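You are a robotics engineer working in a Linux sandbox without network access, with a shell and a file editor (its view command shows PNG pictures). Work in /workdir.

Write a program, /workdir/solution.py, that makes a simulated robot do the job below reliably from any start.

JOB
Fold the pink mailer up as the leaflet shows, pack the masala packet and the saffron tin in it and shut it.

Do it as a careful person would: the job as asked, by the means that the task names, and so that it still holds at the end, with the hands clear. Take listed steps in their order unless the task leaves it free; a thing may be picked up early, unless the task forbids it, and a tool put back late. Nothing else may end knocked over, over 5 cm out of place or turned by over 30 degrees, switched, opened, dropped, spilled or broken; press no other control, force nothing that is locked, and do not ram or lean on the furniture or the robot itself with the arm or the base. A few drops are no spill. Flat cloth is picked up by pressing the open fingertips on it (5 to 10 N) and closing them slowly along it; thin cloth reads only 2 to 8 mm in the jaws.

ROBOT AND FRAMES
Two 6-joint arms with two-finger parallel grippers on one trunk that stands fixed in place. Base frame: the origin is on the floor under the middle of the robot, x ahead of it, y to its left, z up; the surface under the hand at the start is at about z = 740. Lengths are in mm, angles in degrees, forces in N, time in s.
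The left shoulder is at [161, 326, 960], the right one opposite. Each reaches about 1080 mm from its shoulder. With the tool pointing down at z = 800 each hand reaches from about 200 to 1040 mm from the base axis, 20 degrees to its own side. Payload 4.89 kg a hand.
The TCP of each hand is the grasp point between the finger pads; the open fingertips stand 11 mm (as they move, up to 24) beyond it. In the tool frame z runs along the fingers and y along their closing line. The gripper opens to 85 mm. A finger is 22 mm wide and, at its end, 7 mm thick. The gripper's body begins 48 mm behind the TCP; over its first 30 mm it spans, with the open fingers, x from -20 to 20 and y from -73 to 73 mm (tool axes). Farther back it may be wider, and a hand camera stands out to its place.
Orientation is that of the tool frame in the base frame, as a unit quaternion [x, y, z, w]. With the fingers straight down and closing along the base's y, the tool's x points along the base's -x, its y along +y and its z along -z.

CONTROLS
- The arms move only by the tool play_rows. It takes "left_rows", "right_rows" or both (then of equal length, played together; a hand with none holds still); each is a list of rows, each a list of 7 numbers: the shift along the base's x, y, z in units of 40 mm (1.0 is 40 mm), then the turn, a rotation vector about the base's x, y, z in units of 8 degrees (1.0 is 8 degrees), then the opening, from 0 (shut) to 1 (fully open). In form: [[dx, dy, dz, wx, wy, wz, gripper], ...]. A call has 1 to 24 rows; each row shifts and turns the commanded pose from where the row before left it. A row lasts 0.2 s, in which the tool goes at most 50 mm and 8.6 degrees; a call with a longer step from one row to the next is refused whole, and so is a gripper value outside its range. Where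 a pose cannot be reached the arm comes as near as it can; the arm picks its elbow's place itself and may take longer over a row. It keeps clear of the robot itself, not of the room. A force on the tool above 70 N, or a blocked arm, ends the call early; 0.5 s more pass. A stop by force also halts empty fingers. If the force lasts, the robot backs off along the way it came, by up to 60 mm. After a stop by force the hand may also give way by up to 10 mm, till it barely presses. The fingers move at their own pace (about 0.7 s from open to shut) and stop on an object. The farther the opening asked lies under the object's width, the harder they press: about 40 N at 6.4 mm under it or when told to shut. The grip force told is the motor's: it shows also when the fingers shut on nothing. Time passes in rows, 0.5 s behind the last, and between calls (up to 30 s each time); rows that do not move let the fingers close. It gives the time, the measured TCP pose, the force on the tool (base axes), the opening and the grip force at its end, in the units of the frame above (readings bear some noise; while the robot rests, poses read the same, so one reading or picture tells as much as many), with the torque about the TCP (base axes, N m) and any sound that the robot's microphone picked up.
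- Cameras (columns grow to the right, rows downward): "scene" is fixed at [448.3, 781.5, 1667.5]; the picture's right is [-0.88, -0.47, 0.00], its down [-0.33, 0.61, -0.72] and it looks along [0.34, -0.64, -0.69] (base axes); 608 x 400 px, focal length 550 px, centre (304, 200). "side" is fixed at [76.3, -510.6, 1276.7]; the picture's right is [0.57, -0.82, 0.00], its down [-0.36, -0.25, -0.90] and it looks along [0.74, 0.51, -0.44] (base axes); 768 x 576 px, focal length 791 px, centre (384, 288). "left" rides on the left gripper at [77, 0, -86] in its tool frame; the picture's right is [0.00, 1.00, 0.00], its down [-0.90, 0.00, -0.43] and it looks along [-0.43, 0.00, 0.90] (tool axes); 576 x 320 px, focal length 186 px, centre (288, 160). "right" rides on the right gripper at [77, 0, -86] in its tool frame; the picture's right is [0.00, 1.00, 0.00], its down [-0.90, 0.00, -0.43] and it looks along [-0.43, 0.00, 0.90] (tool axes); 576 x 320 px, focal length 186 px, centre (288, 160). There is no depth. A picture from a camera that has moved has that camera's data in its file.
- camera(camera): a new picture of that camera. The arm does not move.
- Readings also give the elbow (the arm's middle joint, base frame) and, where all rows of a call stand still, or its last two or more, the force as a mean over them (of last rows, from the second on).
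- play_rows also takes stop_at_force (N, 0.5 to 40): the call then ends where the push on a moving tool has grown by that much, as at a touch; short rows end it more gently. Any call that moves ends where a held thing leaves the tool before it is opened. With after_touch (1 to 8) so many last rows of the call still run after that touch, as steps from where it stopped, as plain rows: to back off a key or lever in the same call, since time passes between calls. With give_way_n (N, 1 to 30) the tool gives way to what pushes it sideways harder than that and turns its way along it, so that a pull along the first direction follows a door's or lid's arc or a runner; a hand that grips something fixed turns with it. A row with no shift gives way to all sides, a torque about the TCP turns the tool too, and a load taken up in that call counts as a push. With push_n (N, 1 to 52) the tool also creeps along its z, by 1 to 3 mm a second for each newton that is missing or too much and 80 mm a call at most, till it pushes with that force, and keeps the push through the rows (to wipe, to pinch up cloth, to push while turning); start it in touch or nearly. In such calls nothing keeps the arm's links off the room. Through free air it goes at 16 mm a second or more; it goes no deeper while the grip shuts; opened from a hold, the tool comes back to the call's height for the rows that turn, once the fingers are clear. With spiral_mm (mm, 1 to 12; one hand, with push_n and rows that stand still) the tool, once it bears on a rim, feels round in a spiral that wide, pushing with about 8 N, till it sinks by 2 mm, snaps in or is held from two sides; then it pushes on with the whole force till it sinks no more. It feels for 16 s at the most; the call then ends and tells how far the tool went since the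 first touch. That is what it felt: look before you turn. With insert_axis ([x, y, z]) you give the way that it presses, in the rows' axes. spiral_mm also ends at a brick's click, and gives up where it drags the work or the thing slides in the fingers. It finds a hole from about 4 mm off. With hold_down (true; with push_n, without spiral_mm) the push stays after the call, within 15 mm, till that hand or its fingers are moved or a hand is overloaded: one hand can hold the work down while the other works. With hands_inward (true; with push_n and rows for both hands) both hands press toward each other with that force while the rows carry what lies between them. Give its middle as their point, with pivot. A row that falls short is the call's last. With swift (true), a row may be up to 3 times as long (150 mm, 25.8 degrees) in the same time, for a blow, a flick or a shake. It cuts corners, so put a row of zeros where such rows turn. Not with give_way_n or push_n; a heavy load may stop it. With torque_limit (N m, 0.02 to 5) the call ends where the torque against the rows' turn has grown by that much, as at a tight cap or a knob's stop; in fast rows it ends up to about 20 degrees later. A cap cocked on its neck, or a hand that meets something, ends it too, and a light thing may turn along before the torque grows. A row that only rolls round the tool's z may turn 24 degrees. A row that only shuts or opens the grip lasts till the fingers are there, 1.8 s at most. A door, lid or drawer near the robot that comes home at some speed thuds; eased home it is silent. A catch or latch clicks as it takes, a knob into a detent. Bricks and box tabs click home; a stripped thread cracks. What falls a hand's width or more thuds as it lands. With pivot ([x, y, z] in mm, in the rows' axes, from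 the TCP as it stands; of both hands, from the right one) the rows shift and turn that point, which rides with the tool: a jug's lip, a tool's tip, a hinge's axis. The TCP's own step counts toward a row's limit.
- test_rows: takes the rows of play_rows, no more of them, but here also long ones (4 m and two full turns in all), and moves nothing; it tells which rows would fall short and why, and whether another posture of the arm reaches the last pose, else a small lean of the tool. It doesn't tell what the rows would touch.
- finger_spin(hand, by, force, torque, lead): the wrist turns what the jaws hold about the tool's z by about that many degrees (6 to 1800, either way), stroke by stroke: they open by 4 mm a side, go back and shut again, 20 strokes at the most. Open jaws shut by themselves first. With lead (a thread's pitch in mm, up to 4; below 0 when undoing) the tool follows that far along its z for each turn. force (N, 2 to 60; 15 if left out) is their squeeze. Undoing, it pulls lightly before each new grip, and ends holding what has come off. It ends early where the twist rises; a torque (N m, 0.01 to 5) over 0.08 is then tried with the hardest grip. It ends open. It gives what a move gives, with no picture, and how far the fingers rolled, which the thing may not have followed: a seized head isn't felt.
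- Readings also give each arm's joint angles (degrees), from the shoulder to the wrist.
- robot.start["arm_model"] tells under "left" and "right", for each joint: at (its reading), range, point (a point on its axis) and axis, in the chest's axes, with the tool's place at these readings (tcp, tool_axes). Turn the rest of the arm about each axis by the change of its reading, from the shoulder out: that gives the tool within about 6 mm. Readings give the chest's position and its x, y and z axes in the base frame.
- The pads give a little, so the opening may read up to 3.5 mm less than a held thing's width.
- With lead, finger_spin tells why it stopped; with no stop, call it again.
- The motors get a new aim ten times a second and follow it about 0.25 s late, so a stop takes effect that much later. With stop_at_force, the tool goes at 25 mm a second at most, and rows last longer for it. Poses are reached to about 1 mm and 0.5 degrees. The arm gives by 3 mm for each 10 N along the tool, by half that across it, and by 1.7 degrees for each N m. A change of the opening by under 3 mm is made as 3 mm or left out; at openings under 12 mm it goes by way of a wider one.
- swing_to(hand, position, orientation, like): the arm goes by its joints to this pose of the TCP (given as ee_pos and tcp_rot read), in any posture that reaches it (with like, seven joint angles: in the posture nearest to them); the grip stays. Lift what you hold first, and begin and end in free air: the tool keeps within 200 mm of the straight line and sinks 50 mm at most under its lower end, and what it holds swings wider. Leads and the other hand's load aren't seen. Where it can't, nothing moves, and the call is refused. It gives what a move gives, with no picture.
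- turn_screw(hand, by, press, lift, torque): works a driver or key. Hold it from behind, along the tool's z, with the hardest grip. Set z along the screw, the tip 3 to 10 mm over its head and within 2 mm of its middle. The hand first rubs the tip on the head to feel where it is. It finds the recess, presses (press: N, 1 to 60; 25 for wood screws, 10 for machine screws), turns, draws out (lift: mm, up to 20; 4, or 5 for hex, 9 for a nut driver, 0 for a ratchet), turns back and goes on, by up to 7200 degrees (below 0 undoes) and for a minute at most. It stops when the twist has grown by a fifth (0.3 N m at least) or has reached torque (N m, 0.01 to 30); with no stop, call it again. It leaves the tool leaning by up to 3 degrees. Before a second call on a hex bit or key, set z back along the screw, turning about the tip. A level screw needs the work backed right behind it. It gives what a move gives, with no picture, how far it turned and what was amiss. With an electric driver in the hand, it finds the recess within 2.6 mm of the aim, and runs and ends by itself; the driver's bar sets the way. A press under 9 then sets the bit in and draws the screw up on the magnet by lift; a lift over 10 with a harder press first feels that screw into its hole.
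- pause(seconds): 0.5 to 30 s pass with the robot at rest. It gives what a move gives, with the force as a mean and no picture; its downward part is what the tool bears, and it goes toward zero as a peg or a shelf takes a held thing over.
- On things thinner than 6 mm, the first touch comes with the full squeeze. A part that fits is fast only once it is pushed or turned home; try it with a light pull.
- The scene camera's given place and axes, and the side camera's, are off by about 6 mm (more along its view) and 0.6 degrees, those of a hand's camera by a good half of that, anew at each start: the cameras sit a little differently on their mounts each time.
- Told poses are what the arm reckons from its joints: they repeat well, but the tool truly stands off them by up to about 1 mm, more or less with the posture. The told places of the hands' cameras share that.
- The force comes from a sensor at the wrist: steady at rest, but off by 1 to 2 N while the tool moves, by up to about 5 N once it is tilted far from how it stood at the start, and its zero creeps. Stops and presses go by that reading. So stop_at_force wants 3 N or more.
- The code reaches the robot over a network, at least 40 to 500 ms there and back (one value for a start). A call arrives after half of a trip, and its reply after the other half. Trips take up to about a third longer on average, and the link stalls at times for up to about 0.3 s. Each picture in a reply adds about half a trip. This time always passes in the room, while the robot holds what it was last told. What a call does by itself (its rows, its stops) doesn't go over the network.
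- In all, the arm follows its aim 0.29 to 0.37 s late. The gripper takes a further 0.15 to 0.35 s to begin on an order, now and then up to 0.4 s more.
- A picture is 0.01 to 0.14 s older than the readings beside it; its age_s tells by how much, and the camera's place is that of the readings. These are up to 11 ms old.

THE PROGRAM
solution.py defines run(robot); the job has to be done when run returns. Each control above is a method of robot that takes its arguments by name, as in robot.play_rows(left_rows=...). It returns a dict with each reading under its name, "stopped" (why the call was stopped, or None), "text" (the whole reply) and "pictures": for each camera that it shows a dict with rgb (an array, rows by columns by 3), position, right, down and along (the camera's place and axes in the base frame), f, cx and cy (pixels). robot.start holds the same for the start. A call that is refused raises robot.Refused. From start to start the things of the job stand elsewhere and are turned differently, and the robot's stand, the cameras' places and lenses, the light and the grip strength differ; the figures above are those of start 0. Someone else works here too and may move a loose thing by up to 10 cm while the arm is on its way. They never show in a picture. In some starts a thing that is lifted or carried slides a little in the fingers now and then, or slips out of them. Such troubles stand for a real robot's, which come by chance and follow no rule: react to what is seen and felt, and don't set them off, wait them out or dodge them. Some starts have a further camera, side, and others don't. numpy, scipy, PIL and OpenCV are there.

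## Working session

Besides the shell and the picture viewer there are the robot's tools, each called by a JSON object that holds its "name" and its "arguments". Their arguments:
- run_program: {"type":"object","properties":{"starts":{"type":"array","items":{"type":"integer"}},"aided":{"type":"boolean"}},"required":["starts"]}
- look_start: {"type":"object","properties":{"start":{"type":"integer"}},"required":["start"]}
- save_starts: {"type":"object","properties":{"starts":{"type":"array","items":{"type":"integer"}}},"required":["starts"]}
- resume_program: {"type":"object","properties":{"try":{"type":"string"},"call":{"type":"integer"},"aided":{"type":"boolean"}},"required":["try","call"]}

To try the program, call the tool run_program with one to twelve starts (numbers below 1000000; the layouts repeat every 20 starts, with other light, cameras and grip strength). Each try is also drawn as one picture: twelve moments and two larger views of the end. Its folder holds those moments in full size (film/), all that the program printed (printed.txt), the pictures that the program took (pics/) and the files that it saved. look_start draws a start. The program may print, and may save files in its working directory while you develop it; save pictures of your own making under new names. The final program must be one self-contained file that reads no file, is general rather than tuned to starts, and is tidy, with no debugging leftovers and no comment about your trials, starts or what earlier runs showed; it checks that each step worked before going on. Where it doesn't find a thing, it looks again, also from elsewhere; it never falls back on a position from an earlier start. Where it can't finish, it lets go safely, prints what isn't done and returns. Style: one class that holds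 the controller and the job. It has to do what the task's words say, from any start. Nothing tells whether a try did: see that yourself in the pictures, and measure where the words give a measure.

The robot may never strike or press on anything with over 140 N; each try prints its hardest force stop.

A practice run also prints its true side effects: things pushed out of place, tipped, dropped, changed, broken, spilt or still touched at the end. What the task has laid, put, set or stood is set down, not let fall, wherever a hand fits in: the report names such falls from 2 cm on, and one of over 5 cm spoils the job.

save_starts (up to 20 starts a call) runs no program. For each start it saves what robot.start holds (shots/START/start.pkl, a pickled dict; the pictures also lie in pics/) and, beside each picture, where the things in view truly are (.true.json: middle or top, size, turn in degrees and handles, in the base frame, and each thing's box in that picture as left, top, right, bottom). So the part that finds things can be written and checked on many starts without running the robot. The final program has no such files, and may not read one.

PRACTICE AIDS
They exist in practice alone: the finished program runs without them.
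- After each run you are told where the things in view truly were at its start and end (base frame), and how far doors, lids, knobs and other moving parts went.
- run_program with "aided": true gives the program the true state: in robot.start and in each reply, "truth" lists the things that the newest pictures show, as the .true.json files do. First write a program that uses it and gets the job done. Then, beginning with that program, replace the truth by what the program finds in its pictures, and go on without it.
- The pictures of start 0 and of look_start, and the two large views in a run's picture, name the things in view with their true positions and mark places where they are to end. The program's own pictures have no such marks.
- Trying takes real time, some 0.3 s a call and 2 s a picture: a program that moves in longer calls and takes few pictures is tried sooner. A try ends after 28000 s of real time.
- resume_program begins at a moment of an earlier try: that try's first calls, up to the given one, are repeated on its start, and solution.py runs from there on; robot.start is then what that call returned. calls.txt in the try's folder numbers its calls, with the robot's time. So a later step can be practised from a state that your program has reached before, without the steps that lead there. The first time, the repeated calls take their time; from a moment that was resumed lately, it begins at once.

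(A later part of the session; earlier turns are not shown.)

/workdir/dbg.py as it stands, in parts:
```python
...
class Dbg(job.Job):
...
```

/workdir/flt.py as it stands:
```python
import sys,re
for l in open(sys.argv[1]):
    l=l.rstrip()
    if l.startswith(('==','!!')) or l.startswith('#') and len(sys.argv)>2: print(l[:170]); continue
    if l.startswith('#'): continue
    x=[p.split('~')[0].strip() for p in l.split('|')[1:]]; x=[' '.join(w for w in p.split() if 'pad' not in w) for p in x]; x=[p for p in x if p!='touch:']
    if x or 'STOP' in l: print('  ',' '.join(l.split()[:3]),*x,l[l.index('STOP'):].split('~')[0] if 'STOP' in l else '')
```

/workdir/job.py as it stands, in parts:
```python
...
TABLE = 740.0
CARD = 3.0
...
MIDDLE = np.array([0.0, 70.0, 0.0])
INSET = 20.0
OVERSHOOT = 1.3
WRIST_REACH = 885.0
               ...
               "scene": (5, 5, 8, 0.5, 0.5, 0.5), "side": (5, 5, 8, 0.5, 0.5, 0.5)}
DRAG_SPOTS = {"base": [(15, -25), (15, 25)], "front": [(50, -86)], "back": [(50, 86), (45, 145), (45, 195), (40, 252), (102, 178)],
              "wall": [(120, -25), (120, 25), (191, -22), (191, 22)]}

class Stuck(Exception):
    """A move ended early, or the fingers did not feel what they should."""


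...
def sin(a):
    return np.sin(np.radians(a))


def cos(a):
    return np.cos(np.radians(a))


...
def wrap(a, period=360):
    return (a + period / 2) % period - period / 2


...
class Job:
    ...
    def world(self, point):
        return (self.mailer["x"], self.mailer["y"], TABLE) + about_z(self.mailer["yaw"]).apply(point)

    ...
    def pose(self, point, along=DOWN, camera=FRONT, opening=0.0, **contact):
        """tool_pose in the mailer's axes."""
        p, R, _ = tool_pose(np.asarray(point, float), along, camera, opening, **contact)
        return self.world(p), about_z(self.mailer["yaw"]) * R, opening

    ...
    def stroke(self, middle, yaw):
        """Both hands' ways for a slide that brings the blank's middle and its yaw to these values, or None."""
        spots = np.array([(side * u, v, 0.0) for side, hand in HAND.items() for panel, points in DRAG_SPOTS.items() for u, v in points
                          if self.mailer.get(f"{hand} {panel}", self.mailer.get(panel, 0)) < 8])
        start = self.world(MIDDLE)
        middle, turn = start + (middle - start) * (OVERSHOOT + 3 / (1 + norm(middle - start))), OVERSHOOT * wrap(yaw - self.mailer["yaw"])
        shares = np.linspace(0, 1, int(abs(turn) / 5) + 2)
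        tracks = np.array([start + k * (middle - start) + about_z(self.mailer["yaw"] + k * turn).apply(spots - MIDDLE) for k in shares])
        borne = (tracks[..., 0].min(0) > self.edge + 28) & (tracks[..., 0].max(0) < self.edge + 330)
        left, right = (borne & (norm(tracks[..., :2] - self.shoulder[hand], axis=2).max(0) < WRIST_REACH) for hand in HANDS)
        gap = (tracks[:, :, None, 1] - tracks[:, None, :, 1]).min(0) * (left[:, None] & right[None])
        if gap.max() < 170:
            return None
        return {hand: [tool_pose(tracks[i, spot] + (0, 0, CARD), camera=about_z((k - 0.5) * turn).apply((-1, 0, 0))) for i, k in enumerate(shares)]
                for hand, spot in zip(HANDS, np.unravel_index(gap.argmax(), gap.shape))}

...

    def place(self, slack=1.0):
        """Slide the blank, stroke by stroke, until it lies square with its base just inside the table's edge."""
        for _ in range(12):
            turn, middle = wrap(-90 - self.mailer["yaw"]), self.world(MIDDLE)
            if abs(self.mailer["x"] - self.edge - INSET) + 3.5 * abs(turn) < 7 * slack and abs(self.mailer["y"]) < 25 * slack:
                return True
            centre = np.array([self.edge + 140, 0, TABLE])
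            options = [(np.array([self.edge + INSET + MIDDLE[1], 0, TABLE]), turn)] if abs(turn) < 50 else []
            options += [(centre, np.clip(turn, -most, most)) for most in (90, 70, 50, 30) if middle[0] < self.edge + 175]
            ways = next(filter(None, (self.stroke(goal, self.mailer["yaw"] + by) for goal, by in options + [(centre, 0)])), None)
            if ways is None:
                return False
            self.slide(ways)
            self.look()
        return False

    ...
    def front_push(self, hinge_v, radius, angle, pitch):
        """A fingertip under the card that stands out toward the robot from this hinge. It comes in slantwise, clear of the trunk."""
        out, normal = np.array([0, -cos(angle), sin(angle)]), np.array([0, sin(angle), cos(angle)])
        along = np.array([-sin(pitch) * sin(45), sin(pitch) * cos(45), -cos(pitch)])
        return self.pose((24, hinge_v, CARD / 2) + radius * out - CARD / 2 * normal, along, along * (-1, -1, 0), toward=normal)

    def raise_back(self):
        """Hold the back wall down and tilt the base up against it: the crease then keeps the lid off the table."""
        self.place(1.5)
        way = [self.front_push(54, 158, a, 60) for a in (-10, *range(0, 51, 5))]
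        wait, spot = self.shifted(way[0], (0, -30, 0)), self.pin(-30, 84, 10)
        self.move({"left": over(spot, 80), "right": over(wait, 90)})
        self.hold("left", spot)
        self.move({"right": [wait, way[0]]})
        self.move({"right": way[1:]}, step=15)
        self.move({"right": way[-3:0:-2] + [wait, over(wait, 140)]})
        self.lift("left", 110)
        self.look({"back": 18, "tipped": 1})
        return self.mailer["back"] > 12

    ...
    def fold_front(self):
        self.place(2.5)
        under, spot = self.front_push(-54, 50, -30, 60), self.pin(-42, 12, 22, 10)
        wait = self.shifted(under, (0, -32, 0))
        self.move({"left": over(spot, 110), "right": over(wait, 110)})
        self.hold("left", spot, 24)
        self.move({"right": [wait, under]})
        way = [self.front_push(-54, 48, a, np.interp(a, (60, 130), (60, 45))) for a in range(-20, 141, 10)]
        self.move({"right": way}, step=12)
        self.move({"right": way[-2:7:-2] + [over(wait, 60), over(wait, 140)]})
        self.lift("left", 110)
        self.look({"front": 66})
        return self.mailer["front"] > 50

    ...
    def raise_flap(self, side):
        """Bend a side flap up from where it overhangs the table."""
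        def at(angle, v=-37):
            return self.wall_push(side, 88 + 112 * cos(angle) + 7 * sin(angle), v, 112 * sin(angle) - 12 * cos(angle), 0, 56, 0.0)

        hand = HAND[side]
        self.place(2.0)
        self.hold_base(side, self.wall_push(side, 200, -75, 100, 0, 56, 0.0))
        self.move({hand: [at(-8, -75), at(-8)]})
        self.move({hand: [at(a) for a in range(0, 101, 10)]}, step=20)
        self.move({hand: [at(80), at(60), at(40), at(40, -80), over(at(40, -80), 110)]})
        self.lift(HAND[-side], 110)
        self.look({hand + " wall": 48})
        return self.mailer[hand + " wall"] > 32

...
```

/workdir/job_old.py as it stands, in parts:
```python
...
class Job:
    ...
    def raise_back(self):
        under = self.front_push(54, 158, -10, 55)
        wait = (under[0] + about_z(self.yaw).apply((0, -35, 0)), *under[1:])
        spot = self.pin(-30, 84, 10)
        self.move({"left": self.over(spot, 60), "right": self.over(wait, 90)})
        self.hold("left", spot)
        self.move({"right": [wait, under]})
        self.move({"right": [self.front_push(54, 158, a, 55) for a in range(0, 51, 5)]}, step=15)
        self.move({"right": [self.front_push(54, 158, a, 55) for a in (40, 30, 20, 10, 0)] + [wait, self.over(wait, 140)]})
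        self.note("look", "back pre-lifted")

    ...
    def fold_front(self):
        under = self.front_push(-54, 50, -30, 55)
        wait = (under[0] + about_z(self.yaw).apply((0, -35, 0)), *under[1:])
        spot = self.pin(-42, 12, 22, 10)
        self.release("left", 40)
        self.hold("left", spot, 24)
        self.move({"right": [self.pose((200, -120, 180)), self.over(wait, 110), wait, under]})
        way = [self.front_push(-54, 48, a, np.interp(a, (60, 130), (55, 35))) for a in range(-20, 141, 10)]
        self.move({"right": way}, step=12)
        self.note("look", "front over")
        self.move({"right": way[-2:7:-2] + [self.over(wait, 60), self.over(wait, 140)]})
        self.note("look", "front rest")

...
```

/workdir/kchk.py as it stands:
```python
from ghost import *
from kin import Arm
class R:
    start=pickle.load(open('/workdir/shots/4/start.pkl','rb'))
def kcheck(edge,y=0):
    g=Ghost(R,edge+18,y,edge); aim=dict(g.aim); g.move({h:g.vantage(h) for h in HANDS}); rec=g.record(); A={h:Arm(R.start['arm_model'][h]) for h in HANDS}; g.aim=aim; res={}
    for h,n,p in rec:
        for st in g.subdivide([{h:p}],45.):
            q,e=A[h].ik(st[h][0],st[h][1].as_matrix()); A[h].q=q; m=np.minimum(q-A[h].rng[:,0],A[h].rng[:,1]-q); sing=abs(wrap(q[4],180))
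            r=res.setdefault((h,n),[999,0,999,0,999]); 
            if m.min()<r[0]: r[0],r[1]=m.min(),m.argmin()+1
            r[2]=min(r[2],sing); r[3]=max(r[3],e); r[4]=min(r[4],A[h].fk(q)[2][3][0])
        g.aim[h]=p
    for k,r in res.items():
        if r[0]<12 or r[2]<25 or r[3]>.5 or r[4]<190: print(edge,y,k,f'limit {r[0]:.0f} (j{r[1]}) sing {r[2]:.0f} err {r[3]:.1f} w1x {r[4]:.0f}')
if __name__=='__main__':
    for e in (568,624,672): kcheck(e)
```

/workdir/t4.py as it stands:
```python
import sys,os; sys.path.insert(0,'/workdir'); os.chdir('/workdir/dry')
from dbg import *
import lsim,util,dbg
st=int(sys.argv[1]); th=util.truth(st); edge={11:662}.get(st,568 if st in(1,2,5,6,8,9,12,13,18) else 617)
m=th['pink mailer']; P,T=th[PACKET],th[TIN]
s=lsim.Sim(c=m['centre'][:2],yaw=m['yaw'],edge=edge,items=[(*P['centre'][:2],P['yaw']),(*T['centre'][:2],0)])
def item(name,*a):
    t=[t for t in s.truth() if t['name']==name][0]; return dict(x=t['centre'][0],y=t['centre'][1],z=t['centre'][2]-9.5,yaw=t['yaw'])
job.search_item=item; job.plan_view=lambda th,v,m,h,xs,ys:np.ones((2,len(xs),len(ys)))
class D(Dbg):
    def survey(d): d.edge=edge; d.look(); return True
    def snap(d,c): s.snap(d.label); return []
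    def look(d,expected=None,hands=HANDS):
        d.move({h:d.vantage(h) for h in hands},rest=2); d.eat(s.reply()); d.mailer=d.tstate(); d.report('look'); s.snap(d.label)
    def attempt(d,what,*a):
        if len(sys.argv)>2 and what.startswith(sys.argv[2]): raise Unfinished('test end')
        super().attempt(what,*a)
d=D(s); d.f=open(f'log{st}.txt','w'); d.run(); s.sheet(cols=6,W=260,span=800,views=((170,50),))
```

```bash
cd /workdir && cat lsim.py && cat vv.py && ls runs | tail -20 && nproc && free -g
```

```text
import numpy as np, mujoco, cv2, pickle, os
from scipy.spatial.transform import Rotation as Rot
from scipy.spatial import ConvexHull
from kin import Arm
H=('left','right')
def panels():
    P={'base':(None,None,None,[(-88,-54),(88,-54),(88,54),(-88,54)],0),
       'front wall':('base',(0,-54),(-1,0),[(-85,-54),(85,-54),(85,-118),(-85,-118)],170),
       'back wall':('base',(0,54),(1,0),[(-85,54),(85,54),(85,119),(-85,119)],170),
       'lid':('back wall',(0,119),(1,0),[(-77,119),(77,119),(77,223.6),(-77,223.6)],154),
       'tuck flap':('lid',(0,223.6),(1,0),[(-73,223.6),(73,223.6),(73,265),(68,277),(56,281.6),(-56,281.6),(-68,277),(-73,265)],146)}
    for n,s in(('left',-1),('right',1)):
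        m=lambda L:[(s*a,b) for a,b in L]
        P[n+' front ear']=('front wall',(s*85,-87),(0,-s),m([(85,-57),(133,-57),(133,-96),(100,-112),(85,-115)]),60)
        P[n+' back ear']=('back wall',(s*85,87),(0,-s),m([(85,57),(133,57),(133,96),(100,112),(85,115)]),60)
        P[n+' outer wall']=('base',(s*88.2,0),(0,-s),m([(88.2,-54),(153.2,-54),(153.2,54),(88.2,54)]),108)
        P[n+' wall top']=(n+' outer wall',(s*153.2,0),(0,-s),m([(153.2,-52),(160.1,-52),(160.1,52),(153.2,52)]),104)
        P[n+' inner wall']=(n+' wall top',(s*160.1,0),(0,-s),m([(160.1,-51.5),(222,-49),(222,49),(160.1,51.5)]),103)
        P[n+' lid wing']=('lid',(s*77,170),(0,-s),m([(77,121),(90,123),(104,131),(120,147),(133,167),(133,196),(77,218)]),97)
    return P
def f(a): return ' '.join(f'{x/1000:.6f}' for x in np.ravel(a))
def prism(poly,x0,x1): return [(x,a,b) for a,b in poly for x in(x0,x1)]
def cyl(r,z0,z1,n=12): return [(r*np.cos(t),r*np.sin(t),z) for t in np.arange(n)*2*np.pi/n for z in(z0,z1)]
def box(x0,x1,y0,y1,z0,z1): return [(x,y,z) for x in(x0,x1) for y in(y0,y1) for z in(z0,z1)]
class Refused(Exception): pass
class Sim:
    Refused=Refused
    def __init__(s,c=(640,0),yaw=-90,edge=615,mu=0.45,mup=0.7,muc=0.4,angles=None,items=None,k=1.0):
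        s.meshes=[]; s.P=panels(); s.edge=edge; s.k=k
        def mesh(name,pts,col,extra=''):
            s.meshes.append((name,np.array(pts,float),col)); return f'<geom name="{name}" type="mesh" mesh="{name}" {extra}/>'
        def body(n):
            par,piv,ax,poly,L=s.P[n]; o=np.array([*piv,0] if par else [0,0,0.])
            po=np.array([*s.P[par][1],0] if par and s.P[par][1] else [0,0,0.])
            g=mesh(n,[(a-o[0],b-o[1],z) for a,b in poly for z in(-1.5,1.5)],(190,170,240),f'density="150" friction="{muc}"')
            j=f'<joint name="{n}" axis="{ax[0]} {ax[1]} 0" range="-60 {100 if "wall top" in n else 178}" armature="4e-5" damping="{L*6e-5}"/>' if par else '<freejoint name="mailer"/>'
            pos=f(o-po) if par else f([c[0],c[1],741.5]); e='' if par else f'euler="0 0 {yaw}"'
            return f'<body name="{n}" pos="{pos}" {e}>{j}{g}'+''.join(body(k) for k in s.P if s.P[k][0]==n)+'</body>'
        X=body('base'); eq='';act='';ex=''
        for n in H: ex+=f'<exclude body1="{n} inner wall" body2="{n} outer wall"/>'
        ex=''
        for i,h in enumerate(H):
            a=f'contype="{2<<i}" conaffinity="{1|(4>>i)}" priority="1" friction="{mup}" mass="0.01"'; G=(70,70,70) if i else (110,90,60)
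            b=mesh(h+':body',cyl(37.5,-150,-93),G,a)+mesh(h+':palm',prism([(-42,-95),(42,-95),(42,-80),(20,-50),(-20,-50),(-42,-80)],-15,15),G,a)
            b+=mesh(h+':cam',box(65,97,-14,14,-112,-82),G,a)+mesh(h+':stalk',[(37,y,z) for y in(-5,5) for z in(-126,-116)]+[(70,y,z) for y in(-5,5) for z in(-110,-100)],G,a)+mesh(h+':box',box(-53,-32,-20,20,-118,-82),G,a)+mesh(h+':wrist',cyl(40,-290,-150),(170,170,170),a)
            for sg in(1,-1):
                m=lambda L:[(sg*p,q) for p,q in L]; t=f'{h}:{"P" if sg>0 else "N"}'
                J=lambda n:f'<joint name="{t}{n}" axis="{sg} 0 0" armature="0.001" damping="0.02"/>'
                b+=f'<body pos="{f([0,sg*13.2,-77.5])}">{J("1")}'+mesh(t+'link',prism(m([(-5,4),(4,-5),(42,40),(33,49)]),-19.5,19.5),G,a)
                b+=f'<body pos="{f([0,sg*37,44])}">{J("2")}'+mesh(t+'pad',prism(m([(-7.5,7),(0,7),(0,44.5),(-7.5,44.5)]),-11,11),(150,150,150),a)
                b+=mesh(t+'fol',prism(m([(-5,-3),(-5,5),(20,-12),(24,-6)]),-13.5,13.5)+prism(m([(-1,39),(5,39)]),-7.5,7.5),G,a)+'</body></body>'
                b+=f'<body pos="{f([0,sg*30.6,-83.5])}">{J("3")}<inertial pos="0 0 0" mass="0.01" diaginertia="1e-5 1e-5 1e-5"/><body pos="{f([0,sg*31.5,-4.1])}">{J("4")}'+mesh(t+'coup',prism(m([(-6,-5),(6,-6),(12,52),(0,52)]),-14,14),G,a)+'</body></body>'
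                eq+=f'<joint joint1="{t}2" joint2="{t}1" polycoef="0 -1 0 0 0" solimp="0.99 0.999 0.001"/><joint joint1="{t}3" joint2="{t}1"/><joint joint1="{t}4" joint2="{t}1" polycoef="0 0.025 0 0 0"/>'
            eq+=f'<joint joint1="{h}:N1" joint2="{h}:P1" solimp="0.99 0.999 0.001"/>'
            act+=f'<position joint="{h}:P1" kp="70" kv="1" forcerange="-4 4"/>'
            X+=f'<body name="{h}" gravcomp="1"><freejoint name="{h}"/><inertial pos="0 0 0" mass="2" diaginertia="0.01 0.01 0.01"/>{b}</body>'
        X+=mesh('table',box(edge,edge+700,-700,700,715,740),(110,170,210),f'friction="{mu}" priority="1"').replace('type="mesh" mesh="table"',f'type="box" size="0.35 0.7 0.0125" pos="{f([edge+350,0,727.5])}"')
        items=items or [(850,380,20),(850,-380,0)]
        X+=f'<body name="masala packet" pos="{f([*items[0][:2],749.5])}" euler="0 0 {items[0][2]}"><freejoint name="masala packet"/>'+mesh('packet',box(-44,44,-25,25,-9.5,9.5),(30,60,200),'mass="0.055" friction="0.4"')+'</body>'
        X+=f'<body name="saffron tin" pos="{f([*items[1][:2],749.5])}"><freejoint name="saffron tin"/>'+mesh('tin',cyl(25,-9.5,9.5,24),(130,30,100),'mass="0.02" friction="0.4"')+'</body>'
        A=''.join(f'<mesh name="{n}" vertex="{f(p)}"/>' for n,p,_ in s.meshes)
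        s.m=mujoco.MjModel.from_xml_string(f'<mujoco><option timestep="0.001" cone="elliptic" impratio="50" integrator="implicitfast"/><default><geom solref="0.003 1" solimp="0.97 0.995 0.001"/><equality solref="0.003 1"/></default><asset>{A}</asset><worldbody>{X}</worldbody><contact>{ex}</contact><equality>{eq}</equality><actuator>{act}</actuator></mujoco>')
        s.d=mujoco.MjData(s.m); m=s.m
        s.names=[n for n in s.P if n!='base']; s.jid=np.array([m.joint(n).id for n in s.names]); s.qa=m.jnt_qposadr[s.jid]
        s.L=np.array([s.P[n][4] for n in s.names])*k; s.mx=np.zeros(len(s.names)); s.lock=np.zeros(len(s.names),bool)
        st=pickle.load(open('/workdir/shots/4/start.pkl','rb')); s.arm={h:Arm(st['arm_model'][h]) for h in H}
        s.cmd={h:[np.array([560,330*(1-2*i),1040.]),Rot.from_quat([0,1,0,0]),85.] for i,h in enumerate(H)}; s.w={h:85. for h in H}
        s.bid={h:m.body(h).id for h in H}; s.fq={h:m.joint(h).qposadr[0] for h in H}; s.fv={h:m.joint(h).dofadr[0] for h in H}
        for h in H:
            s.d.qpos[s.fq[h]:s.fq[h]+7]=[*s.cmd[h][0]/1000,0,0,1,0]; s.arm[h].q=s.arm[h].ik(s.cmd[h][0],s.cmd[h][1].as_matrix())[0]
        for n,(mx,now) in (angles or {}).items(): i=s.names.index(n); s.mx[i]=mx; s.d.qpos[s.qa[i]]=np.radians(now)
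        s.F={h:np.zeros(6) for h in H}; s.t=0; s.film=[]; s.log=set(); s.sounds=[]; s.warn={}; s.arm_model=st['arm_model']
        s.hull=[(m.geom(n).bodyid[0],p/1000,ConvexHull(p),col) for n,p,col in s.meshes]
        s.run({},0.2); s.start=s.reply()
    def creases(s):
        th=np.degrees(s.d.qpos[s.qa]); s.mx=np.maximum(s.mx,th); mx=np.maximum(s.mx,11)
        up=np.interp(mx,[11,14,31,57,135,180],[0.7,3,13,28,70,96]); b=0.06*mx; rest=up-b; M=np.interp(mx,[11,20,40],[1.3e-3,1.25e-3,0.94e-3])*s.L
        k=M/np.radians(mx-rest+b); s.tf=np.clip(getattr(s,'tf',th),th-b/8,th+b/8); rest=(rest+8*s.tf)/9; k=k*9
        for n in H:
            i,j,l=[s.names.index(n+x) for x in(' outer wall',' wall top',' inner wall')]
            if not s.lock[l] and th[j]+th[l]>176 and abs(th[i]-90)<5: s.lock[[i,j,l]]=True; s.sounds.append('heard: click, click')
        rest[s.lock]=90; k[s.lock]=8
        if s.lock.any(): rest[:2]=89; k[:2]=8
        s.m.jnt_stiffness[s.jid]=k; s.m.qpos_spring[s.qa]=np.radians(rest)
    def run(s,new,T):
        n=int(round(T/0.004)); old={h:list(s.cmd[h]) for h in H}; d=s.d
        for h in new: s.cmd[h]=new[h]
        Q={h:(np.roll(old[h][1].as_quat(),1),np.roll(s.cmd[h][1].as_quat(),1)) for h in H}; e=np.zeros(3); Rm=np.zeros(9)
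        for i in range(n):
            a=(i+1)/n
            for k,h in enumerate(H):
                p=(old[h][0]*(1-a)+s.cmd[h][0]*a)/1000; q0,q1=Q[h]; q=q0*(1-a)+q1*a*np.sign(q0@q1); q/=np.linalg.norm(q)
                x=d.qpos[s.fq[h]:s.fq[h]+7]; v=d.qvel[s.fv[h]:s.fv[h]+6]; mujoco.mju_subQuat(e,q,x[3:]); mujoco.mju_quat2Mat(Rm,x[3:]); R=Rm.reshape(3,3)
                dp=p-x[:3]; z=R[:,2]; Fs=2400*dp-630*z*(z@dp); vc=(s.cmd[h][0]-old[h][0])/1000/T
                d.xfrc_applied[s.bid[h],:3]=Fs+110*(vc-v[:3])+[0,0,9.81*0.1]; d.xfrc_applied[s.bid[h],3:]=R@(34*e-1.0*v[3:])
                s.F[h]=0.9*s.F[h]+0.1*np.r_[-(Fs+110*(vc-v[:3])),-R@(34*e)]
                s.w[h]+=np.clip(s.cmd[h][2]-s.w[h],-0.5,0.5); d.ctrl[k]=np.arcsin(37/57.5)-np.arcsin((s.w[h]/2-5.7)/57.5)
            s.creases(); mujoco.mj_step(s.m,d,2); s.creases(); mujoco.mj_step(s.m,d,2)
            if i%5==0:
                for g1,g2 in set(zip(d.contact.geom1,d.contact.geom2)):
                    a_,b_=s.m.geom(g1).name,s.m.geom(g2).name
                    if ':' in b_: a_,b_=b_,a_
                    if ':' in a_: s.log.add(a_[0].upper()+a_[a_.index(':'):]+'>'+(b_ if ':' in b_ or ' ' not in b_ else ''.join(w[0] for w in b_.split()).upper()))
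        s.t+=T
    def width(s,h): return max(0,2*(5.7+57.5*np.sin(np.arcsin(37/57.5)-s.d.qpos[s.m.joint(h+':P1').qposadr[0]])))
    def angles(s): return dict(zip(s.names,np.degrees(s.d.qpos[s.qa])))
    def truth(s):
        out=[]
        for n,b in(('pink mailer','base'),('masala packet',)*2,('saffron tin',)*2):
            b=s.d.body(b); R=b.xmat.reshape(3,3); out.append(dict(name=n,centre=np.round(b.xpos*1000,1).tolist(),yaw=round(np.degrees(np.arctan2(R[1,0],R[0,0])),1),tilt=round(np.degrees(np.arccos(min(1,R[2,2]))))))
        return out+[dict(name='pink mailer '+n,now=a) for n,a in s.angles().items()]
    def reply(s,stopped=None):
        r=dict(t=round(s.t,1),stopped=stopped,pictures={},truth=s.truth(),arm_model=s.arm_model)
        r['text']='\n'.join(s.sounds+list(s.warn.values())+(['touch: '+' '.join(sorted(s.log))] if s.log else [])); s.sounds=[]; s.warn={}; s.log=set()
        for h in H:
            x=s.d.qpos[s.fq[h]:s.fq[h]+7]; r[h+'_ee_pos']=x[:3]*1000; r[h+'_tcp_rot']=np.roll(x[3:],-1); r[h+'_force']=s.F[h][:3].copy(); r[h+'_torque']=s.F[h][3:].copy()
            r[h+'_gripper_width']=s.width(h); r[h+'_finger_force']=abs(s.d.actuator_force[H.index(h)])*10; r[h+'_joint angles']=np.insert(s.arm[h].q,2,0).tolist()
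        return r
    def check(s,new):
        for h in new:
            a=s.arm[h]; q,e=a.ik(new[h][0],new[h][1].as_matrix())
            if e>1: s.warn[h+'ik']=f'!!{h} UNREACH e={e:.0f} q={q.round()}'
            elif np.abs(q-a.q).max()>25: s.warn[h+'j']=f'!{h} fast joint {np.abs(q-a.q).max():.0f} q={q.round()}'
            elif q[2]<20: s.warn[h+'r']=f'!{h} elbow {q[2]:.0f}'
            a.q=q
        C={h:[(n,np.linspace(a,b,8),r) for n,a,b,r in s.arm[h].caps()] for h in H}
        for n,A,r in C['left']:
            for k,B,q in C['right']:
                g=np.linalg.norm(A[:,None]-B,axis=2).min()-r-q
                if g<15: s.warn['arms']=f'!!arms {n}-{k} gap {g:.0f}'
        for h in H:
            for n,A,r in C[h]:
                g=np.hypot(np.maximum(0,s.edge-A[:,0]),np.maximum(0,A[:,2]-740)).min()-r
                if g<15: s.warn[h+'t']=f'!!{h} {n}-table gap {g:.0f}'
    def play_rows(s,left_rows=None,right_rows=None,stop_at_force=None,push_n=None,hold_down=False,**kw):
        rows={h:r for h,r in zip(H,(left_rows,right_rows)) if r is not None}; F0={h:s.F[h][:3].copy() for h in H}; stopped=None
        for i in range(len(next(iter(rows.values())))):
            R={h:np.array(rows[h][i],float) for h in rows}
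            assert all(np.linalg.norm(r[:3])*40<=50.01 and np.linalg.norm(r[3:6])*8<=8.61 and 0<=r[6]<=1 for r in R.values()) and i<24
            L=max(np.linalg.norm(r[:3])*40 for r in R.values()); k=max(1,int(np.ceil(L/0.5))) if stop_at_force else 1
            for j in range(k):
                new={h:[s.cmd[h][0]+r[:3]*40/k,Rot.from_rotvec(np.radians(r[3:6]*8/k))*s.cmd[h][1],r[6]*85] for h,r in R.items()}
                still=all(not r[:6].any() for r in R.values()); T=max(0.2/k,0.02)
                if still: T=max(T,max(abs(new[h][2]-s.w[h]) for h in R)/125+0.05)
                s.run(new,T)
                if stop_at_force and any(np.linalg.norm(s.F[h][:3]-F0[h])>stop_at_force for h in rows):
                    stopped='touch'
                    for h in rows: s.cmd[h][0]=s.d.qpos[s.fq[h]:s.fq[h]+3]*1000 if np.linalg.norm(F0[h])<2 else s.cmd[h][0]
                    break
            s.check(new)
            if max(np.linalg.norm(s.F[h][:3]) for h in H)>70: stopped='force over 70'
            if stopped: break
        s.run({},0.3); return s.reply(stopped)
    def pause(s,seconds): s.run({},min(seconds,1)); return s.reply()
    def camera(s,camera):
        s.snap(); return s.reply()
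    def snap(s,tag=''): s.film.append((tag,s.d.xpos.copy(),s.d.xmat.copy(),{h:s.arm[h].caps() for h in H}))
    def draw(s,fr,az=-150,el=30,W=400,span=520,c=None):
        tag,xp,xm,caps=fr; c=np.array(c if c is not None else xp[s.m.body('base').id]*1000+[20,0,60]); Hh=W*3//4
        e=np.array([np.cos(np.radians(az))*np.cos(np.radians(el)),np.sin(np.radians(az))*np.cos(np.radians(el)),np.sin(np.radians(el))])
        r=np.cross([0,0,1],e); r/=np.linalg.norm(r); dn=np.cross(r,e); k=W/span
        im=np.full((Hh,W,3),245,np.uint8); Z=np.full((Hh,W),-1e9); ys,xs=np.mgrid[:Hh,:W]
        for b,p,hl,col in s.hull:
            R=xm[b].reshape(3,3); V=(p@R.T+xp[b])*1000-c; S=np.c_[V@r*k+W/2,V@dn*k+Hh/2,V@e]
            for tri,eq in zip(hl.simplices,hl.equations):
                n=R@eq[:3]
                if n@e<0.02: continue
                t=S[tri]; x0,y0=np.maximum(np.floor(t[:,:2].min(0)).astype(int),0); x1,y1=np.minimum(np.ceil(t[:,:2].max(0)).astype(int)+1,[W,Hh])
                if x1<=x0 or y1<=y0: continue
                mk=np.zeros((y1-y0,x1-x0),np.uint8); cv2.fillConvexPoly(mk,np.round((t[:,:2]-[x0,y0])*16).astype(np.int32),1,shift=4)
                z=np.clip(t[0,2]-((xs[y0:y1,x0:x1]-t[0,0])*(n@r)+(ys[y0:y1,x0:x1]-t[0,1])*(n@dn))/k/(n@e),t[:,2].min(),t[:,2].max())
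                ok=(mk>0)&(z>Z[y0:y1,x0:x1]); Z[y0:y1,x0:x1][ok]=z[ok]; im[y0:y1,x0:x1][ok]=np.array(col)*(0.68+0.32*(n@[-0.5,0.3,0.81]))
        cv2.putText(im,tag,(3,14),0,0.5,(0,0,200),1); return im
    def sheet(s,path='/workdir/v/l.png',cols=4,sel=None,views=((-150,30),),**k):
        ims=[s.draw(fr,az,el,**k) for fr in (s.film if sel is None else s.film[sel]) for az,el in views]
        while len(ims)%cols: ims.append(ims[0]*0)
        cv2.imwrite(path,np.vstack([np.hstack(ims[i:i+cols]) for i in range(0,len(ims),cols)]))
    def save(s,path): pickle.dump(dict(qpos=s.d.qpos.copy(),mx=s.mx,tf=s.tf,lock=s.lock,cmd=s.cmd,w=s.w,q={h:s.arm[h].q for h in H}),open(path,'wb'))
    def load(s,path):
        z=pickle.load(open(path,'rb')); s.d.qpos[:]=z['qpos']; s.d.qvel[:]=0; s.mx,s.tf,s.lock,s.cmd,s.w=z['mx'],z['tf'],z['lock'],z['cmd'],z['w']
        for h in H: s.arm[h].q=z['q'][h]
        s.run({},0.2); s.start=s.reply()
# offline viewer for dumps
import pickle,glob,sys,importlib,numpy as np,cv2,job
from job import *
np.set_printoptions(precision=1,suppress=True,linewidth=200)
def load(run,n):
    f=glob.glob(f'/workdir/runs/{run}/d/{n:02d}_*.pkl')[0]; return loadf(f)
def loadf(f):
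    d=pickle.load(open(f,'rb')); d['views']=[]
    for c,p,r in d['shots']:
        p=dict(p); p['rgb']=cv2.imdecode(p['rgb'],1); v=job.make_view(c,p,r); v['rgb']=p['rgb']; d['views'].append(v)
    return d
def segim(v):
    s=v['seen']; im=np.zeros(v['rgb'].shape,np.float32)
    im+=s['mailer'][0][...,None]*(200,150,255); im+=(s['mailer'][1]-s['mailer'][0])[...,None]*(0,110,0); im+=s['masala packet'][0][...,None]*(0,0,255); im+=s['saffron tin'][0][...,None]*(255,0,0); im+=s['table'][0][...,None]*(0,40,120)
    return np.clip(im,0,255).astype(np.uint8)
def bgr(v): return np.ascontiguousarray(v['rgb'][:,:,::-1])
def overlay(v,mounts,thing,state,k=1,im=None,col=(0,255,0)):
    im=cv2.resize(bgr(v),None,fx=k,fy=k,interpolation=cv2.INTER_CUBIC) if im is None else im
    for p,n in job.SHAPES[thing](state):
        q=job.project(v,mounts[v['camera']],p+n*1.5*np.sign((v['position']-p[0])@n))*k-0.5
        cv2.polylines(im,[cv2.convexHull((q*16).round().astype(np.int32))],True,col,1,cv2.LINE_AA,4)
    return im
def grid(ims,cols,W=None,name='s'):
    if W: ims=[cv2.resize(i,(W,int(i.shape[0]*W/i.shape[1])),interpolation=cv2.INTER_AREA) for i in ims]
    w=max(i.shape[1] for i in ims); rows=[]
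    for a in range(0,len(ims),cols):
        r=ims[a:a+cols]; h=max(i.shape[0] for i in r); R=np.zeros((h,w*cols,3),np.uint8)
        for j,i in enumerate(r): R[:i.shape[0],j*w:j*w+i.shape[1]]=i
        rows.append(R)
    cv2.imwrite(f'/workdir/v/{name}.png',np.vstack(rows))
def crop(v,mounts,name,st,r=55,S=200,est=None):
    c=np.array([st['x'],st['y'],st['z']+10]); p=job.project(v,mounts[v['camera']],c[None])[0]; R=r*v['f']/np.linalg.norm(c-v['position']); k=S/(2*R)
    M=np.array([[k,0,S/2-k*p[0]+k/2-.5],[0,k,S/2-k*p[1]+k/2-.5]])
    a=cv2.warpAffine(bgr(v),M,(S,S),flags=cv2.INTER_CUBIC); sh,kn=v['seen'][name]
    b=cv2.warpAffine((np.dstack([sh,kn*.5,sh])*255).astype(np.uint8),M,(S,S),flags=cv2.INTER_NEAREST)
    for s_,col in ((st,(0,255,0)),(est,(255,255,0))):
        if s_:
            q=(job.project(v,mounts[v['camera']],job.SHAPES[name](s_)[0][0])-p)*k+S/2-.5
            for im in (a,b): cv2.polylines(im,[cv2.convexHull((q*16).astype(np.int32))],True,col,1,cv2.LINE_AA,4)
    return np.vstack([a,b])
def tst(t): return dict(x=t['centre'][0],y=t['centre'][1],z=t['centre'][2]-9,yaw=t['yaw'],halo=0)
016_start4
017_start4
018_start4
019_start4
020_start4
021_start4
022_start24
022_start25
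023_start24
023_start25
024_start24
024_start25
025_start24
026_start24
027_start24
028_start22
028_start24
028_start25
028_start31
029_start25
2
               total        used        free      shared  buff/cache   available
Mem:               3           0           3           0           0           3
Swap:              0           0           0
```

```bash
cd /workdir && python3 - <<'E'
s=open('job.py').read()
s=s.replace('''    def place(self, slack=1.0):
        """Slide the blank, stroke by stroke, until it lies square with its base just inside the table's edge."""
        for _ in range(12):
            turn, middle = wrap(-90 - self.mailer["yaw"]), self.world(MIDDLE)
            if abs(self.mailer["x"] - self.edge - INSET) + 3.5 * abs(turn) < 7 * slack and abs(self.mailer["y"]) < 25 * slack:
                return True
            centre = np.array([self.edge + 140, 0, TABLE])
            options = [(np.array([self.edge + INSET + MIDDLE[1], 0, TABLE]), turn)] if abs(turn) < 50 else []
''','''    def place(self, slack=1.0, nearest=TRUNK_ROOM):
        """Slide the blank, stroke by stroke, until it lies square with its base just inside the table's edge, but no nearer than this x."""
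        x = self.edge + np.clip(nearest - self.edge, 20, 70)
        for _ in range(12):
            turn, middle = wrap(-90 - self.mailer["yaw"]), self.world(MIDDLE)
            if abs(self.mailer["x"] - x) + 3.5 * abs(turn) < 7 * slack and abs(self.mailer["y"]) < 25 * slack:
                return True
            centre = np.array([self.edge + 140, 0, TABLE])
            options = [(np.array([x + MIDDLE[1], 0, TABLE]), turn)] if abs(turn) < 50 else []
''')
s=s.replace("INSET = 20.0\n","TRUNK_ROOM = 630.0\n")
s=s.replace("self.edge + 28) &","self.edge + 22) &")
s=s.replace("self.place(2.0)","self.place(1.5, 0)")
s=s.replace("np.array([-sin(pitch) * sin(45), sin(pitch) * cos(45), -cos(pitch)])","np.array([-sin(pitch) * sin(20), sin(pitch) * cos(20), -cos(pitch)])")
s=s.replace("return self.pose((24, hinge_v","return self.pose((28, hinge_v")
s=s.replace("self.front_push(54, 158, a, 60)","self.front_push(54, 158, a, 55)").replace("self.front_push(-54, 50, -30, 60)","self.front_push(-54, 50, -30, 55)").replace("np.interp(a, (60, 130), (60, 45))","np.interp(a, (60, 130), (55, 45))")
open('job.py','w').write(s)
s=open('lsim.py').read()
s=s.replace("stopped='touch'","stopped='touch as was asked'")
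open('lsim.py','w').write(s)
E
grep -n "front_push" job_old.py | head; cat > solution.py <<'E'
import sys; sys.path.insert(0,'/workdir')
from dbg import *
def run(robot):
    Dbg(robot).run()
E
time python3 t4.py 5 "fold the right ears" | tail -3; python3 flt.py dry/log5.txt 1 | tail -40
```

```text
168:    def front_push(self, hinge_v, radius, angle, pitch):
174:        under = self.front_push(54, 158, -10, 55)
180:        self.move({"right": [self.front_push(54, 158, a, 55) for a in range(0, 51, 5)]}, step=15)
181:        self.move({"right": [self.front_push(54, 158, a, 55) for a in (40, 30, 20, 10, 0)] + [wait, self.over(wait, 140)]})
203:        under = self.front_push(-54, 50, -30, 55)
209:        way = [self.front_push(-54, 48, a, np.interp(a, (60, 130), (55, 35))) for a in range(-20, 141, 10)]
Stopped at 'fold the right ears': test end. Not done: fold the right ears, fold the left ears, raise the left wall, raise the right wall, roll the side walls in, pack the tin, pack the packet, fold the tuck, tuck the lid in, press the lid shut.
== 0 find the blank call 0 t=0 real 0
#1 look0 in 238.0 y 127.0 yaw 176.0 err(0.0,0.0,0.0)
== 1 clear the packet out of the way call 1 t=2 real 0
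   9 t=10 set_down touch: STOP touch as was asked STOP touch as was asked
#14 look0 in 238.0 y 127.0 yaw 176.0 err(0.0,0.0,0.0)
!! check failed
== 2 clear the tin out of the way call 14 t=16 real 3
   22 t=25 set_down touch: STOP touch as was asked STOP touch as was asked
#27 look0 in 238.0 y 127.0 yaw 176.0 err(0.0,0.0,0.0)
!! check failed
== 3 lay the blank at the table's edge call 27 t=31 real 5
#32 look0 in 121.5 y 55.8 yaw 176.2 err(0.0,0.0,0.0)
#37 look0 in 83.7 y 36.6 yaw -109.6 err(0.0,0.0,0.0)
#42 look0 in 55.3 y -10.7 yaw -85.3 err(0.0,0.0,0.0)
#47 look0 in 65.7 y 3.5 yaw -91.0 err(0.0,0.0,0.0)
#52 look0 in 59.8 y -1.2 yaw -89.8 err(0.0,0.0,0.0)
== 4 crease the back wall call 52 t=74 real 13
   57 t=82 raise_back touch: R:Nfol>FW 
   58 t=84 raise_back touch: R:Nfol>FW 
#60 look0 in 62.6 y -0.8 yaw -89.9 err(0.0,0.0,0.0) BA=19/19
== 5 fold the back wall call 60 t=87 real 15
   63 t=94 fold_back touch: L:Nlink>base 
   65 t=101 fold_back touch: R:Nfol>TF 
   66 t=102 fold_back touch: R:Nfol>TF 
   67 t=104 fold_back touch: R:Nfol>TF 
   68 t=106 fold_back touch: L:cam>FW 
#69 look0 in 59.4 y -0.7 yaw -89.5 err(0.0,0.0,0.0) BA=62/62
== 6 fold the front wall call 69 t=110 real 18
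   73 t=115 fold_front touch: R:Ncoup>FW R:Nfol>FW 
   74 t=118 fold_front touch: R:Nfol>FW 
#77 look0 in 60.9 y -0.6 yaw -88.6 err(0.0,0.0,0.0) FR=69/69 BA=62/62
real	0m21.116s
user	0m20.996s
sys	0m0.128s
```

```bash
cd /workdir && grep -n "raise_back\|fold_front" dry/log5.txt | cut -c1-220; sed -i 's/np.array(\[-sin(pitch) \* sin(20), sin(pitch) \* cos(20), -cos(pitch)\])/np.array([0, sin(pitch), -cos(pitch)])/' job.py; python3 t4.py 5 "fold the right ears" >/dev/null; echo; grep -n "raise_back\|fold_front" dry/log5.txt | cut -c1-220; sed -n 165,215p job_old.py
```

```text
68:  53 t=76 raise_back L(-23,84,84) F(-0,0,0) w0.0 R(34,-136,54) F(0,-0,0) w0.0
69:  54 t=77 raise_back L(-23,84,29) F(-0,0,0) w0.0
70:  55 t=78 raise_back L(-23,84,4) F(-0,-0,20) w0.0 | touch: L:Ppad>BW
71:  56 t=79 raise_back L(-23,84,4) F(-0,0,20) w0.0 R(34,-106,-36) F(0,-0,0) w0.0 | touch: L:Ppad>BW
72:  57 t=82 raise_back L(-23,84,4) F(-0,0,20) w0.0 R(23,-58,113) F(-0,-1,-0) w0.0 | touch: L:Ppad>BW R:Nfol>FW R:Npad>FW ~ FR=3 BA=49
73:  58 t=84 raise_back L(-23,84,4) F(-1,-0,20) w0.0 R(34,-136,104) F(-0,0,-0) w0.0 | touch: L:Ppad>BW R:Nfol>FW R:Npad>FW ~ BA=19
74:  59 t=85 raise_back L(-22,84,103) F(0,-0,-0) w0.0 | touch: L:Ppad>BW ~ BA=19
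89:  70 t=111 fold_front L(-36,23,117) F(-0,-0,0) w0.0 R(37,-132,76) F(0,-0,0) w0.0 ~ BA=62
90:  71 t=112 fold_front L(-36,23,32) F(-0,-0,0) w0.0 ~ BA=62
91:  72 t=114 fold_front L(-36,23,7) F(-1,0,23) w0.0 | touch: L:Ppad>base ~ BA=62
92:  73 t=115 fold_front L(-36,23,7) F(-1,1,23) w0.0 R(37,-100,-34) F(-0,-0,-0) w0.0 | touch: L:Ppad>base R:Ncoup>FW R:Nfol>FW ~ BA=62
93:  74 t=118 fold_front L(-36,24,7) F(-1,2,23) w0.0 R(19,-18,43) F(1,-7,3) w0.0 | touch: L:Ppad>base R:Nfol>FW R:Npad>FW ~ FR=134 BA=62 Lfrea=-3 Rfrea=-3
94:  75 t=120 fold_front L(-36,23,7) F(-1,2,23) w0.0 R(37,-132,106) F(-0,0,-0) w0.0 | touch: L:Ppad>base R:Npad>FW ~ FR=69 BA=62
95:  76 t=122 fold_front L(-34,23,104) F(0,0,-0) w0.0 | touch: L:Ppad>base ~ FR=69 BA=62

68:  53 t=76 raise_back L(-23,84,84) F(-0,0,0) w0.0 R(28,-138,54) F(-0,-0,0) w0.0
69:  54 t=77 raise_back L(-23,84,29) F(-0,0,0) w0.0
70:  55 t=78 raise_back L(-23,84,4) F(-0,-0,20) w0.0 | touch: L:Ppad>BW
71:  56 t=79 raise_back L(-23,84,4) F(-0,0,20) w0.0 R(28,-108,-36) F(-0,-0,0) w0.0 | touch: L:Ppad>BW
72:  57 t=82 raise_back L(-23,84,4) F(-0,-0,20) w0.0 R(28,-55,112) F(-1,-1,-1) w0.0 | touch: L:Ppad>BW R:Npad>FW R:Ppad>FW ~ FR=3 BA=49
73:  58 t=84 raise_back L(-23,84,4) F(-1,-0,20) w0.0 R(28,-138,104) F(0,0,-0) w0.0 | touch: L:Ppad>BW R:Npad>FW R:Ppad>FW ~ BA=19
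74:  59 t=85 raise_back L(-22,84,103) F(0,-0,-0) w0.0 | touch: L:Ppad>BW ~ BA=19
89:  70 t=111 fold_front L(-36,23,117) F(-0,-0,0) w0.0 R(28,-135,76) F(-0,-0,0) w0.0 ~ BA=62
90:  71 t=112 fold_front L(-36,23,32) F(-0,-0,0) w0.0 ~ BA=62
91:  72 t=114 fold_front L(-36,23,7) F(-1,0,23) w0.0 | touch: L:Ppad>base ~ BA=62
92:  73 t=115 fold_front L(-36,23,7) F(-1,0,23) w0.0 R(28,-103,-34) F(-0,-0,0) w0.0 | touch: L:Ppad>base ~ BA=62
93:  74 t=118 fold_front L(-36,23,7) F(-0,1,23) w0.0 R(28,-16,41) F(0,-6,3) w0.0 | touch: L:Ppad>base R:Npad>FW R:Ppad>FW ~ FR=135 BA=62 Lfrea=-4 Rfrea=-4
94:  75 t=120 fold_front L(-36,23,7) F(-1,1,23) w0.0 R(28,-135,106) F(0,0,-0) w0.0 | touch: L:Ppad>base R:Npad>FW R:Ppad>FW ~ FR=70 BA=62
95:  76 t=122 fold_front L(-34,23,104) F(0,0,-0) w0.0 | touch: L:Ppad>base ~ FR=70 BA=62
            self.slide(ways)

    # ---- folding
    def front_push(self, hinge_v, radius, angle, pitch):
        out, normal = np.array([0, -cos(angle), sin(angle)]), np.array([0, sin(angle), cos(angle)])
        p = np.array([32, hinge_v, CARD / 2]) + radius * out - CARD / 2 * normal
        return self.pose(p, (0, sin(pitch), -cos(pitch)), toward=normal)

    def raise_back(self):
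        under = self.front_push(54, 158, -10, 55)
        wait = (under[0] + about_z(self.yaw).apply((0, -35, 0)), *under[1:])
        spot = self.pin(-30, 84, 10)
        self.move({"left": self.over(spot, 60), "right": self.over(wait, 90)})
        self.hold("left", spot)
        self.move({"right": [wait, under]})
        self.move({"right": [self.front_push(54, 158, a, 55) for a in range(0, 51, 5)]}, step=15)
        self.move({"right": [self.front_push(54, 158, a, 55) for a in (40, 30, 20, 10, 0)] + [wait, self.over(wait, 140)]})
        self.note("look", "back pre-lifted")

    def rod(self, angle, radius=202, u=48):
        out, normal = np.array([0, cos(angle), sin(angle)]), np.array([0, -sin(angle), cos(angle)])
        p = np.array([u, 54, CARD / 2]) + radius * out - 10 * normal
        return self.pose(p, (-cos(30), 0, -sin(30)), camera=(0, 0, 1))

    def fold_back(self):
        ready = self.rod(8, u=150)
        spot = self.pin(-25, -1, 0, 66)
        self.release("left", 100)
        self.move({"left": self.over(self.pin(-25, 0, 0, 30), 100), "right": self.over(ready, 130)})
        self.hold("left", spot, height=45)
        self.move({"right": [ready, self.rod(8)]})
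        self.note("look", "rod under")
        self.move({"right": [self.rod(a) for a in range(15, 141, 5)]}, step=30)
        self.note("look", "back over")
        self.move({"right": [self.rod(a) for a in range(130, 59, -10)] + [self.rod(60, u=190)]})
        self.note("look", "back rest")

    def fold_front(self):
        under = self.front_push(-54, 50, -30, 55)
        wait = (under[0] + about_z(self.yaw).apply((0, -35, 0)), *under[1:])
        spot = self.pin(-42, 12, 22, 10)
        self.release("left", 40)
        self.hold("left", spot, 24)
        self.move({"right": [self.pose((200, -120, 180)), self.over(wait, 110), wait, under]})
        way = [self.front_push(-54, 48, a, np.interp(a, (60, 130), (55, 35))) for a in range(-20, 141, 10)]
        self.move({"right": way}, step=12)
        self.note("look", "front over")
        self.move({"right": way[-2:7:-2] + [self.over(wait, 60), self.over(wait, 140)]})
        self.note("look", "front rest")

    def ear_push(self, side, end, angle, wall=68, radius=39):
```

```bash
cd /workdir && python3 - <<'E'
s=open('job.py').read()
a=s.index("    def front_push("); b=s.index("    def raise_back")
s=s[:a]+'''    def front_push(self, hinge_v, radius, angle, pitch=55.0):
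        """The shut fingertips under the card that stands out toward the robot from this hinge."""
        out, normal = np.array([0, -cos(angle), sin(angle)]), np.array([0, sin(angle), cos(angle)])
        return self.pose((32, hinge_v, CARD / 2) + radius * out - CARD / 2 * normal, (0, sin(pitch), -cos(pitch)), toward=normal)

'''+s[b:]
s=s.replace("self.front_push(54, 158, a, 55)","self.front_push(54, 158, a)").replace("self.front_push(-54, 50, -30, 55)","self.front_push(-54, 50, -30)").replace("(55, 45))) for a in range(-20","(55, 35))) for a in range(-20")
s=s.replace("TRUNK_ROOM = 630.0","TRUNK_ROOM = 642.0").replace("self.edge, 20, 70)","self.edge, 20, 75)").replace("self.place(2.5)","self.place(1.7)")
open('job.py','w').write(s)
E
python3 kchk.py; (time python3 t4.py 5) 2>&1 | tail -5; python3 flt.py dry/log5.txt 1 | tail -60
```

```text
568 0 ('right', 'crease_tuck') limit 8 (j4) sing 30 err 0.0 w1x 338
Stopped at 'roll the side walls in': it did not work. Not done: roll the side walls in, pack the tin, pack the packet, fold the tuck, tuck the lid in, press the lid shut.

real	0m33.842s
user	0m33.977s
sys	0m0.036s
== 0 find the blank call 0 t=0 real 0
#1 look0 in 238.0 y 127.0 yaw 176.0 err(0.0,0.0,0.0)
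== 1 clear the packet out of the way call 1 t=2 real 0
   9 t=10 set_down touch: STOP touch as was asked STOP touch as was asked
#14 look0 in 238.0 y 127.0 yaw 176.0 err(0.0,0.0,0.0)
!! check failed
== 2 clear the tin out of the way call 14 t=16 real 3
   22 t=25 set_down touch: STOP touch as was asked STOP touch as was asked
#27 look0 in 238.0 y 127.0 yaw 176.0 err(0.0,0.0,0.0)
!! check failed
== 3 lay the blank at the table's edge call 27 t=31 real 5
#32 look0 in 121.5 y 55.8 yaw 176.2 err(0.0,0.0,0.0)
#37 look0 in 83.7 y 36.6 yaw -109.6 err(0.0,0.0,0.0)
#42 look0 in 71.5 y -11.9 yaw -85.3 err(0.0,0.0,0.0)
#47 look0 in 75.6 y 4.7 yaw -90.9 err(0.0,0.0,0.0)
== 4 crease the back wall call 47 t=67 real 12
#55 look0 in 78.4 y 4.9 yaw -91.0 err(0.0,0.0,0.0) BA=19/19
== 5 fold the back wall call 55 t=80 real 14
   60 t=94 fold_back touch: R:Nfol>TF 
   61 t=95 fold_back touch: R:Nfol>TF 
   62 t=98 fold_back touch: R:Nfol>TF 
   63 t=99 fold_back touch: L:cam>FW 
#64 look0 in 75.2 y 5.1 yaw -90.7 err(0.0,0.0,0.0) BA=62/62
== 6 fold the front wall call 64 t=103 real 17
#72 look0 in 76.4 y 4.9 yaw -89.9 err(0.0,0.0,0.0) FR=70/70 BA=62/62
== 7 fold the right ears call 72 t=116 real 19
   77 t=126 fold_ears touch: R:Pfol>RFE 
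   79 t=134 fold_ears touch: R:Pfol>RBE 
#82 look0 in 76.4 y 5.0 yaw -89.8 err(0.0,0.0,0.0) FR=61/61 BA=55/55 Rfrea=83/83 Rbaea=82/82
== 8 fold the left ears call 82 t=140 real 22
   87 t=150 fold_ears touch: L:Nfol>LFE 
   89 t=157 fold_ears touch: L:Nfol>LBE 
#92 look0 in 76.8 y 4.5 yaw -90.2 err(0.0,0.0,0.0) FR=61/61 BA=55/55 Lfrea=83/83 Lbaea=82/82 Rfrea=83/83 Rbaea=82/82
== 9 raise the left wall call 92 t=163 real 25
   94 t=166 slide touch: L:Ncoup>LBE L:Nfol>LBE 
   95 t=168 slide touch: L:Ncoup>LBE 
#97 look0 in 9.5 y -2.0 yaw -91.7 err(0.0,0.0,0.0) FR=61/61 BA=52/52 Lfrea=83/83 Lbaea=82/82 Rfrea=83/83 Rbaea=82/82
#102 look0 in 24.0 y 0.9 yaw -89.5 err(0.0,0.0,0.0) FR=61/61 BA=52/52 Lfrea=83/83 Lbaea=82/82 Rfrea=83/83 Rbaea=82/82
   107 t=185 raise_flap touch: L:Nfol>LIW 
   108 t=187 raise_flap touch: L:Nfol>LIW 
#110 look0 in 24.9 y 1.0 yaw -90.4 err(0.0,0.0,0.0) FR=61/61 BA=52/52 Lfrea=83/83 Lbaea=82/82 Lwa=48/48 Rfrea=83/83 Rbaea=82/82
== 10 raise the right wall call 110 t=190 real 29
   115 t=197 raise_flap touch: R:Pfol>RIW 
   116 t=199 raise_flap touch: R:Pfol>RIW 
#118 look0 in 27.3 y 1.2 yaw -87.1 err(0.0,0.0,0.0) FR=61/61 BA=52/52 Lfrea=83/83 Lbaea=82/82 Lwa=48/48 Rfrea=83/83 Rbaea=82/82 Rwa=48/48
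== 11 roll the side walls in call 118 t=202 real 30
   124 t=208 square_walls touch: L:Pcoup>LLW L:Pcoup>lid 
   127 t=211 square_walls touch: R:Nlink>RFE 
   128 t=212 square_walls touch: R:Nlink>RFE 
   129 t=214 square_walls touch: R:Nlink>RFE 
   130 t=216 look touch: R:Nlink>RFE 
#130 look0 in 67.1 y 4.0 yaw -88.0 err(0.0,0.0,0.0) FR=70/70 BA=82/82 Lfrea=82/82 Lbaea=79/79 Lwa=45/45 Rfrea=87/87 Rbaea=89/89 Rwa=36/36
!!  Stuck the left wall is not locked
   131 t=217 back_off touch: R:Nlink>RFE 
#133 look0 in 66.8 y 2.4 yaw -87.7 err(0.0,0.0,0.0) FR=70/70 BA=64/64 Lfrea=82/82 Lbaea=78/78 Lwa=45/45 Rfrea=83/83 Rbaea=82/82 Rwa=37/37
```

```bash
cd /workdir && python3 - <<'E'
s=open('job.py').read()
a=s.index("DRAG_SPOTS = "); b=s.index("class Stuck")
s=s[:a]+'''DRAG_SPOTS = {"front": [(50, -86)], "wall": [(191, -30), (191, 30)],
              "back": [(15, -25), (15, 25), (120, -30), (120, 30), (50, 86), (45, 145), (45, 195), (40, 252), (102, 178)]}


'''+s[b:]
open('job.py','w').write(s)
E
python3 -c "import job"
```

```text
(no output)
```

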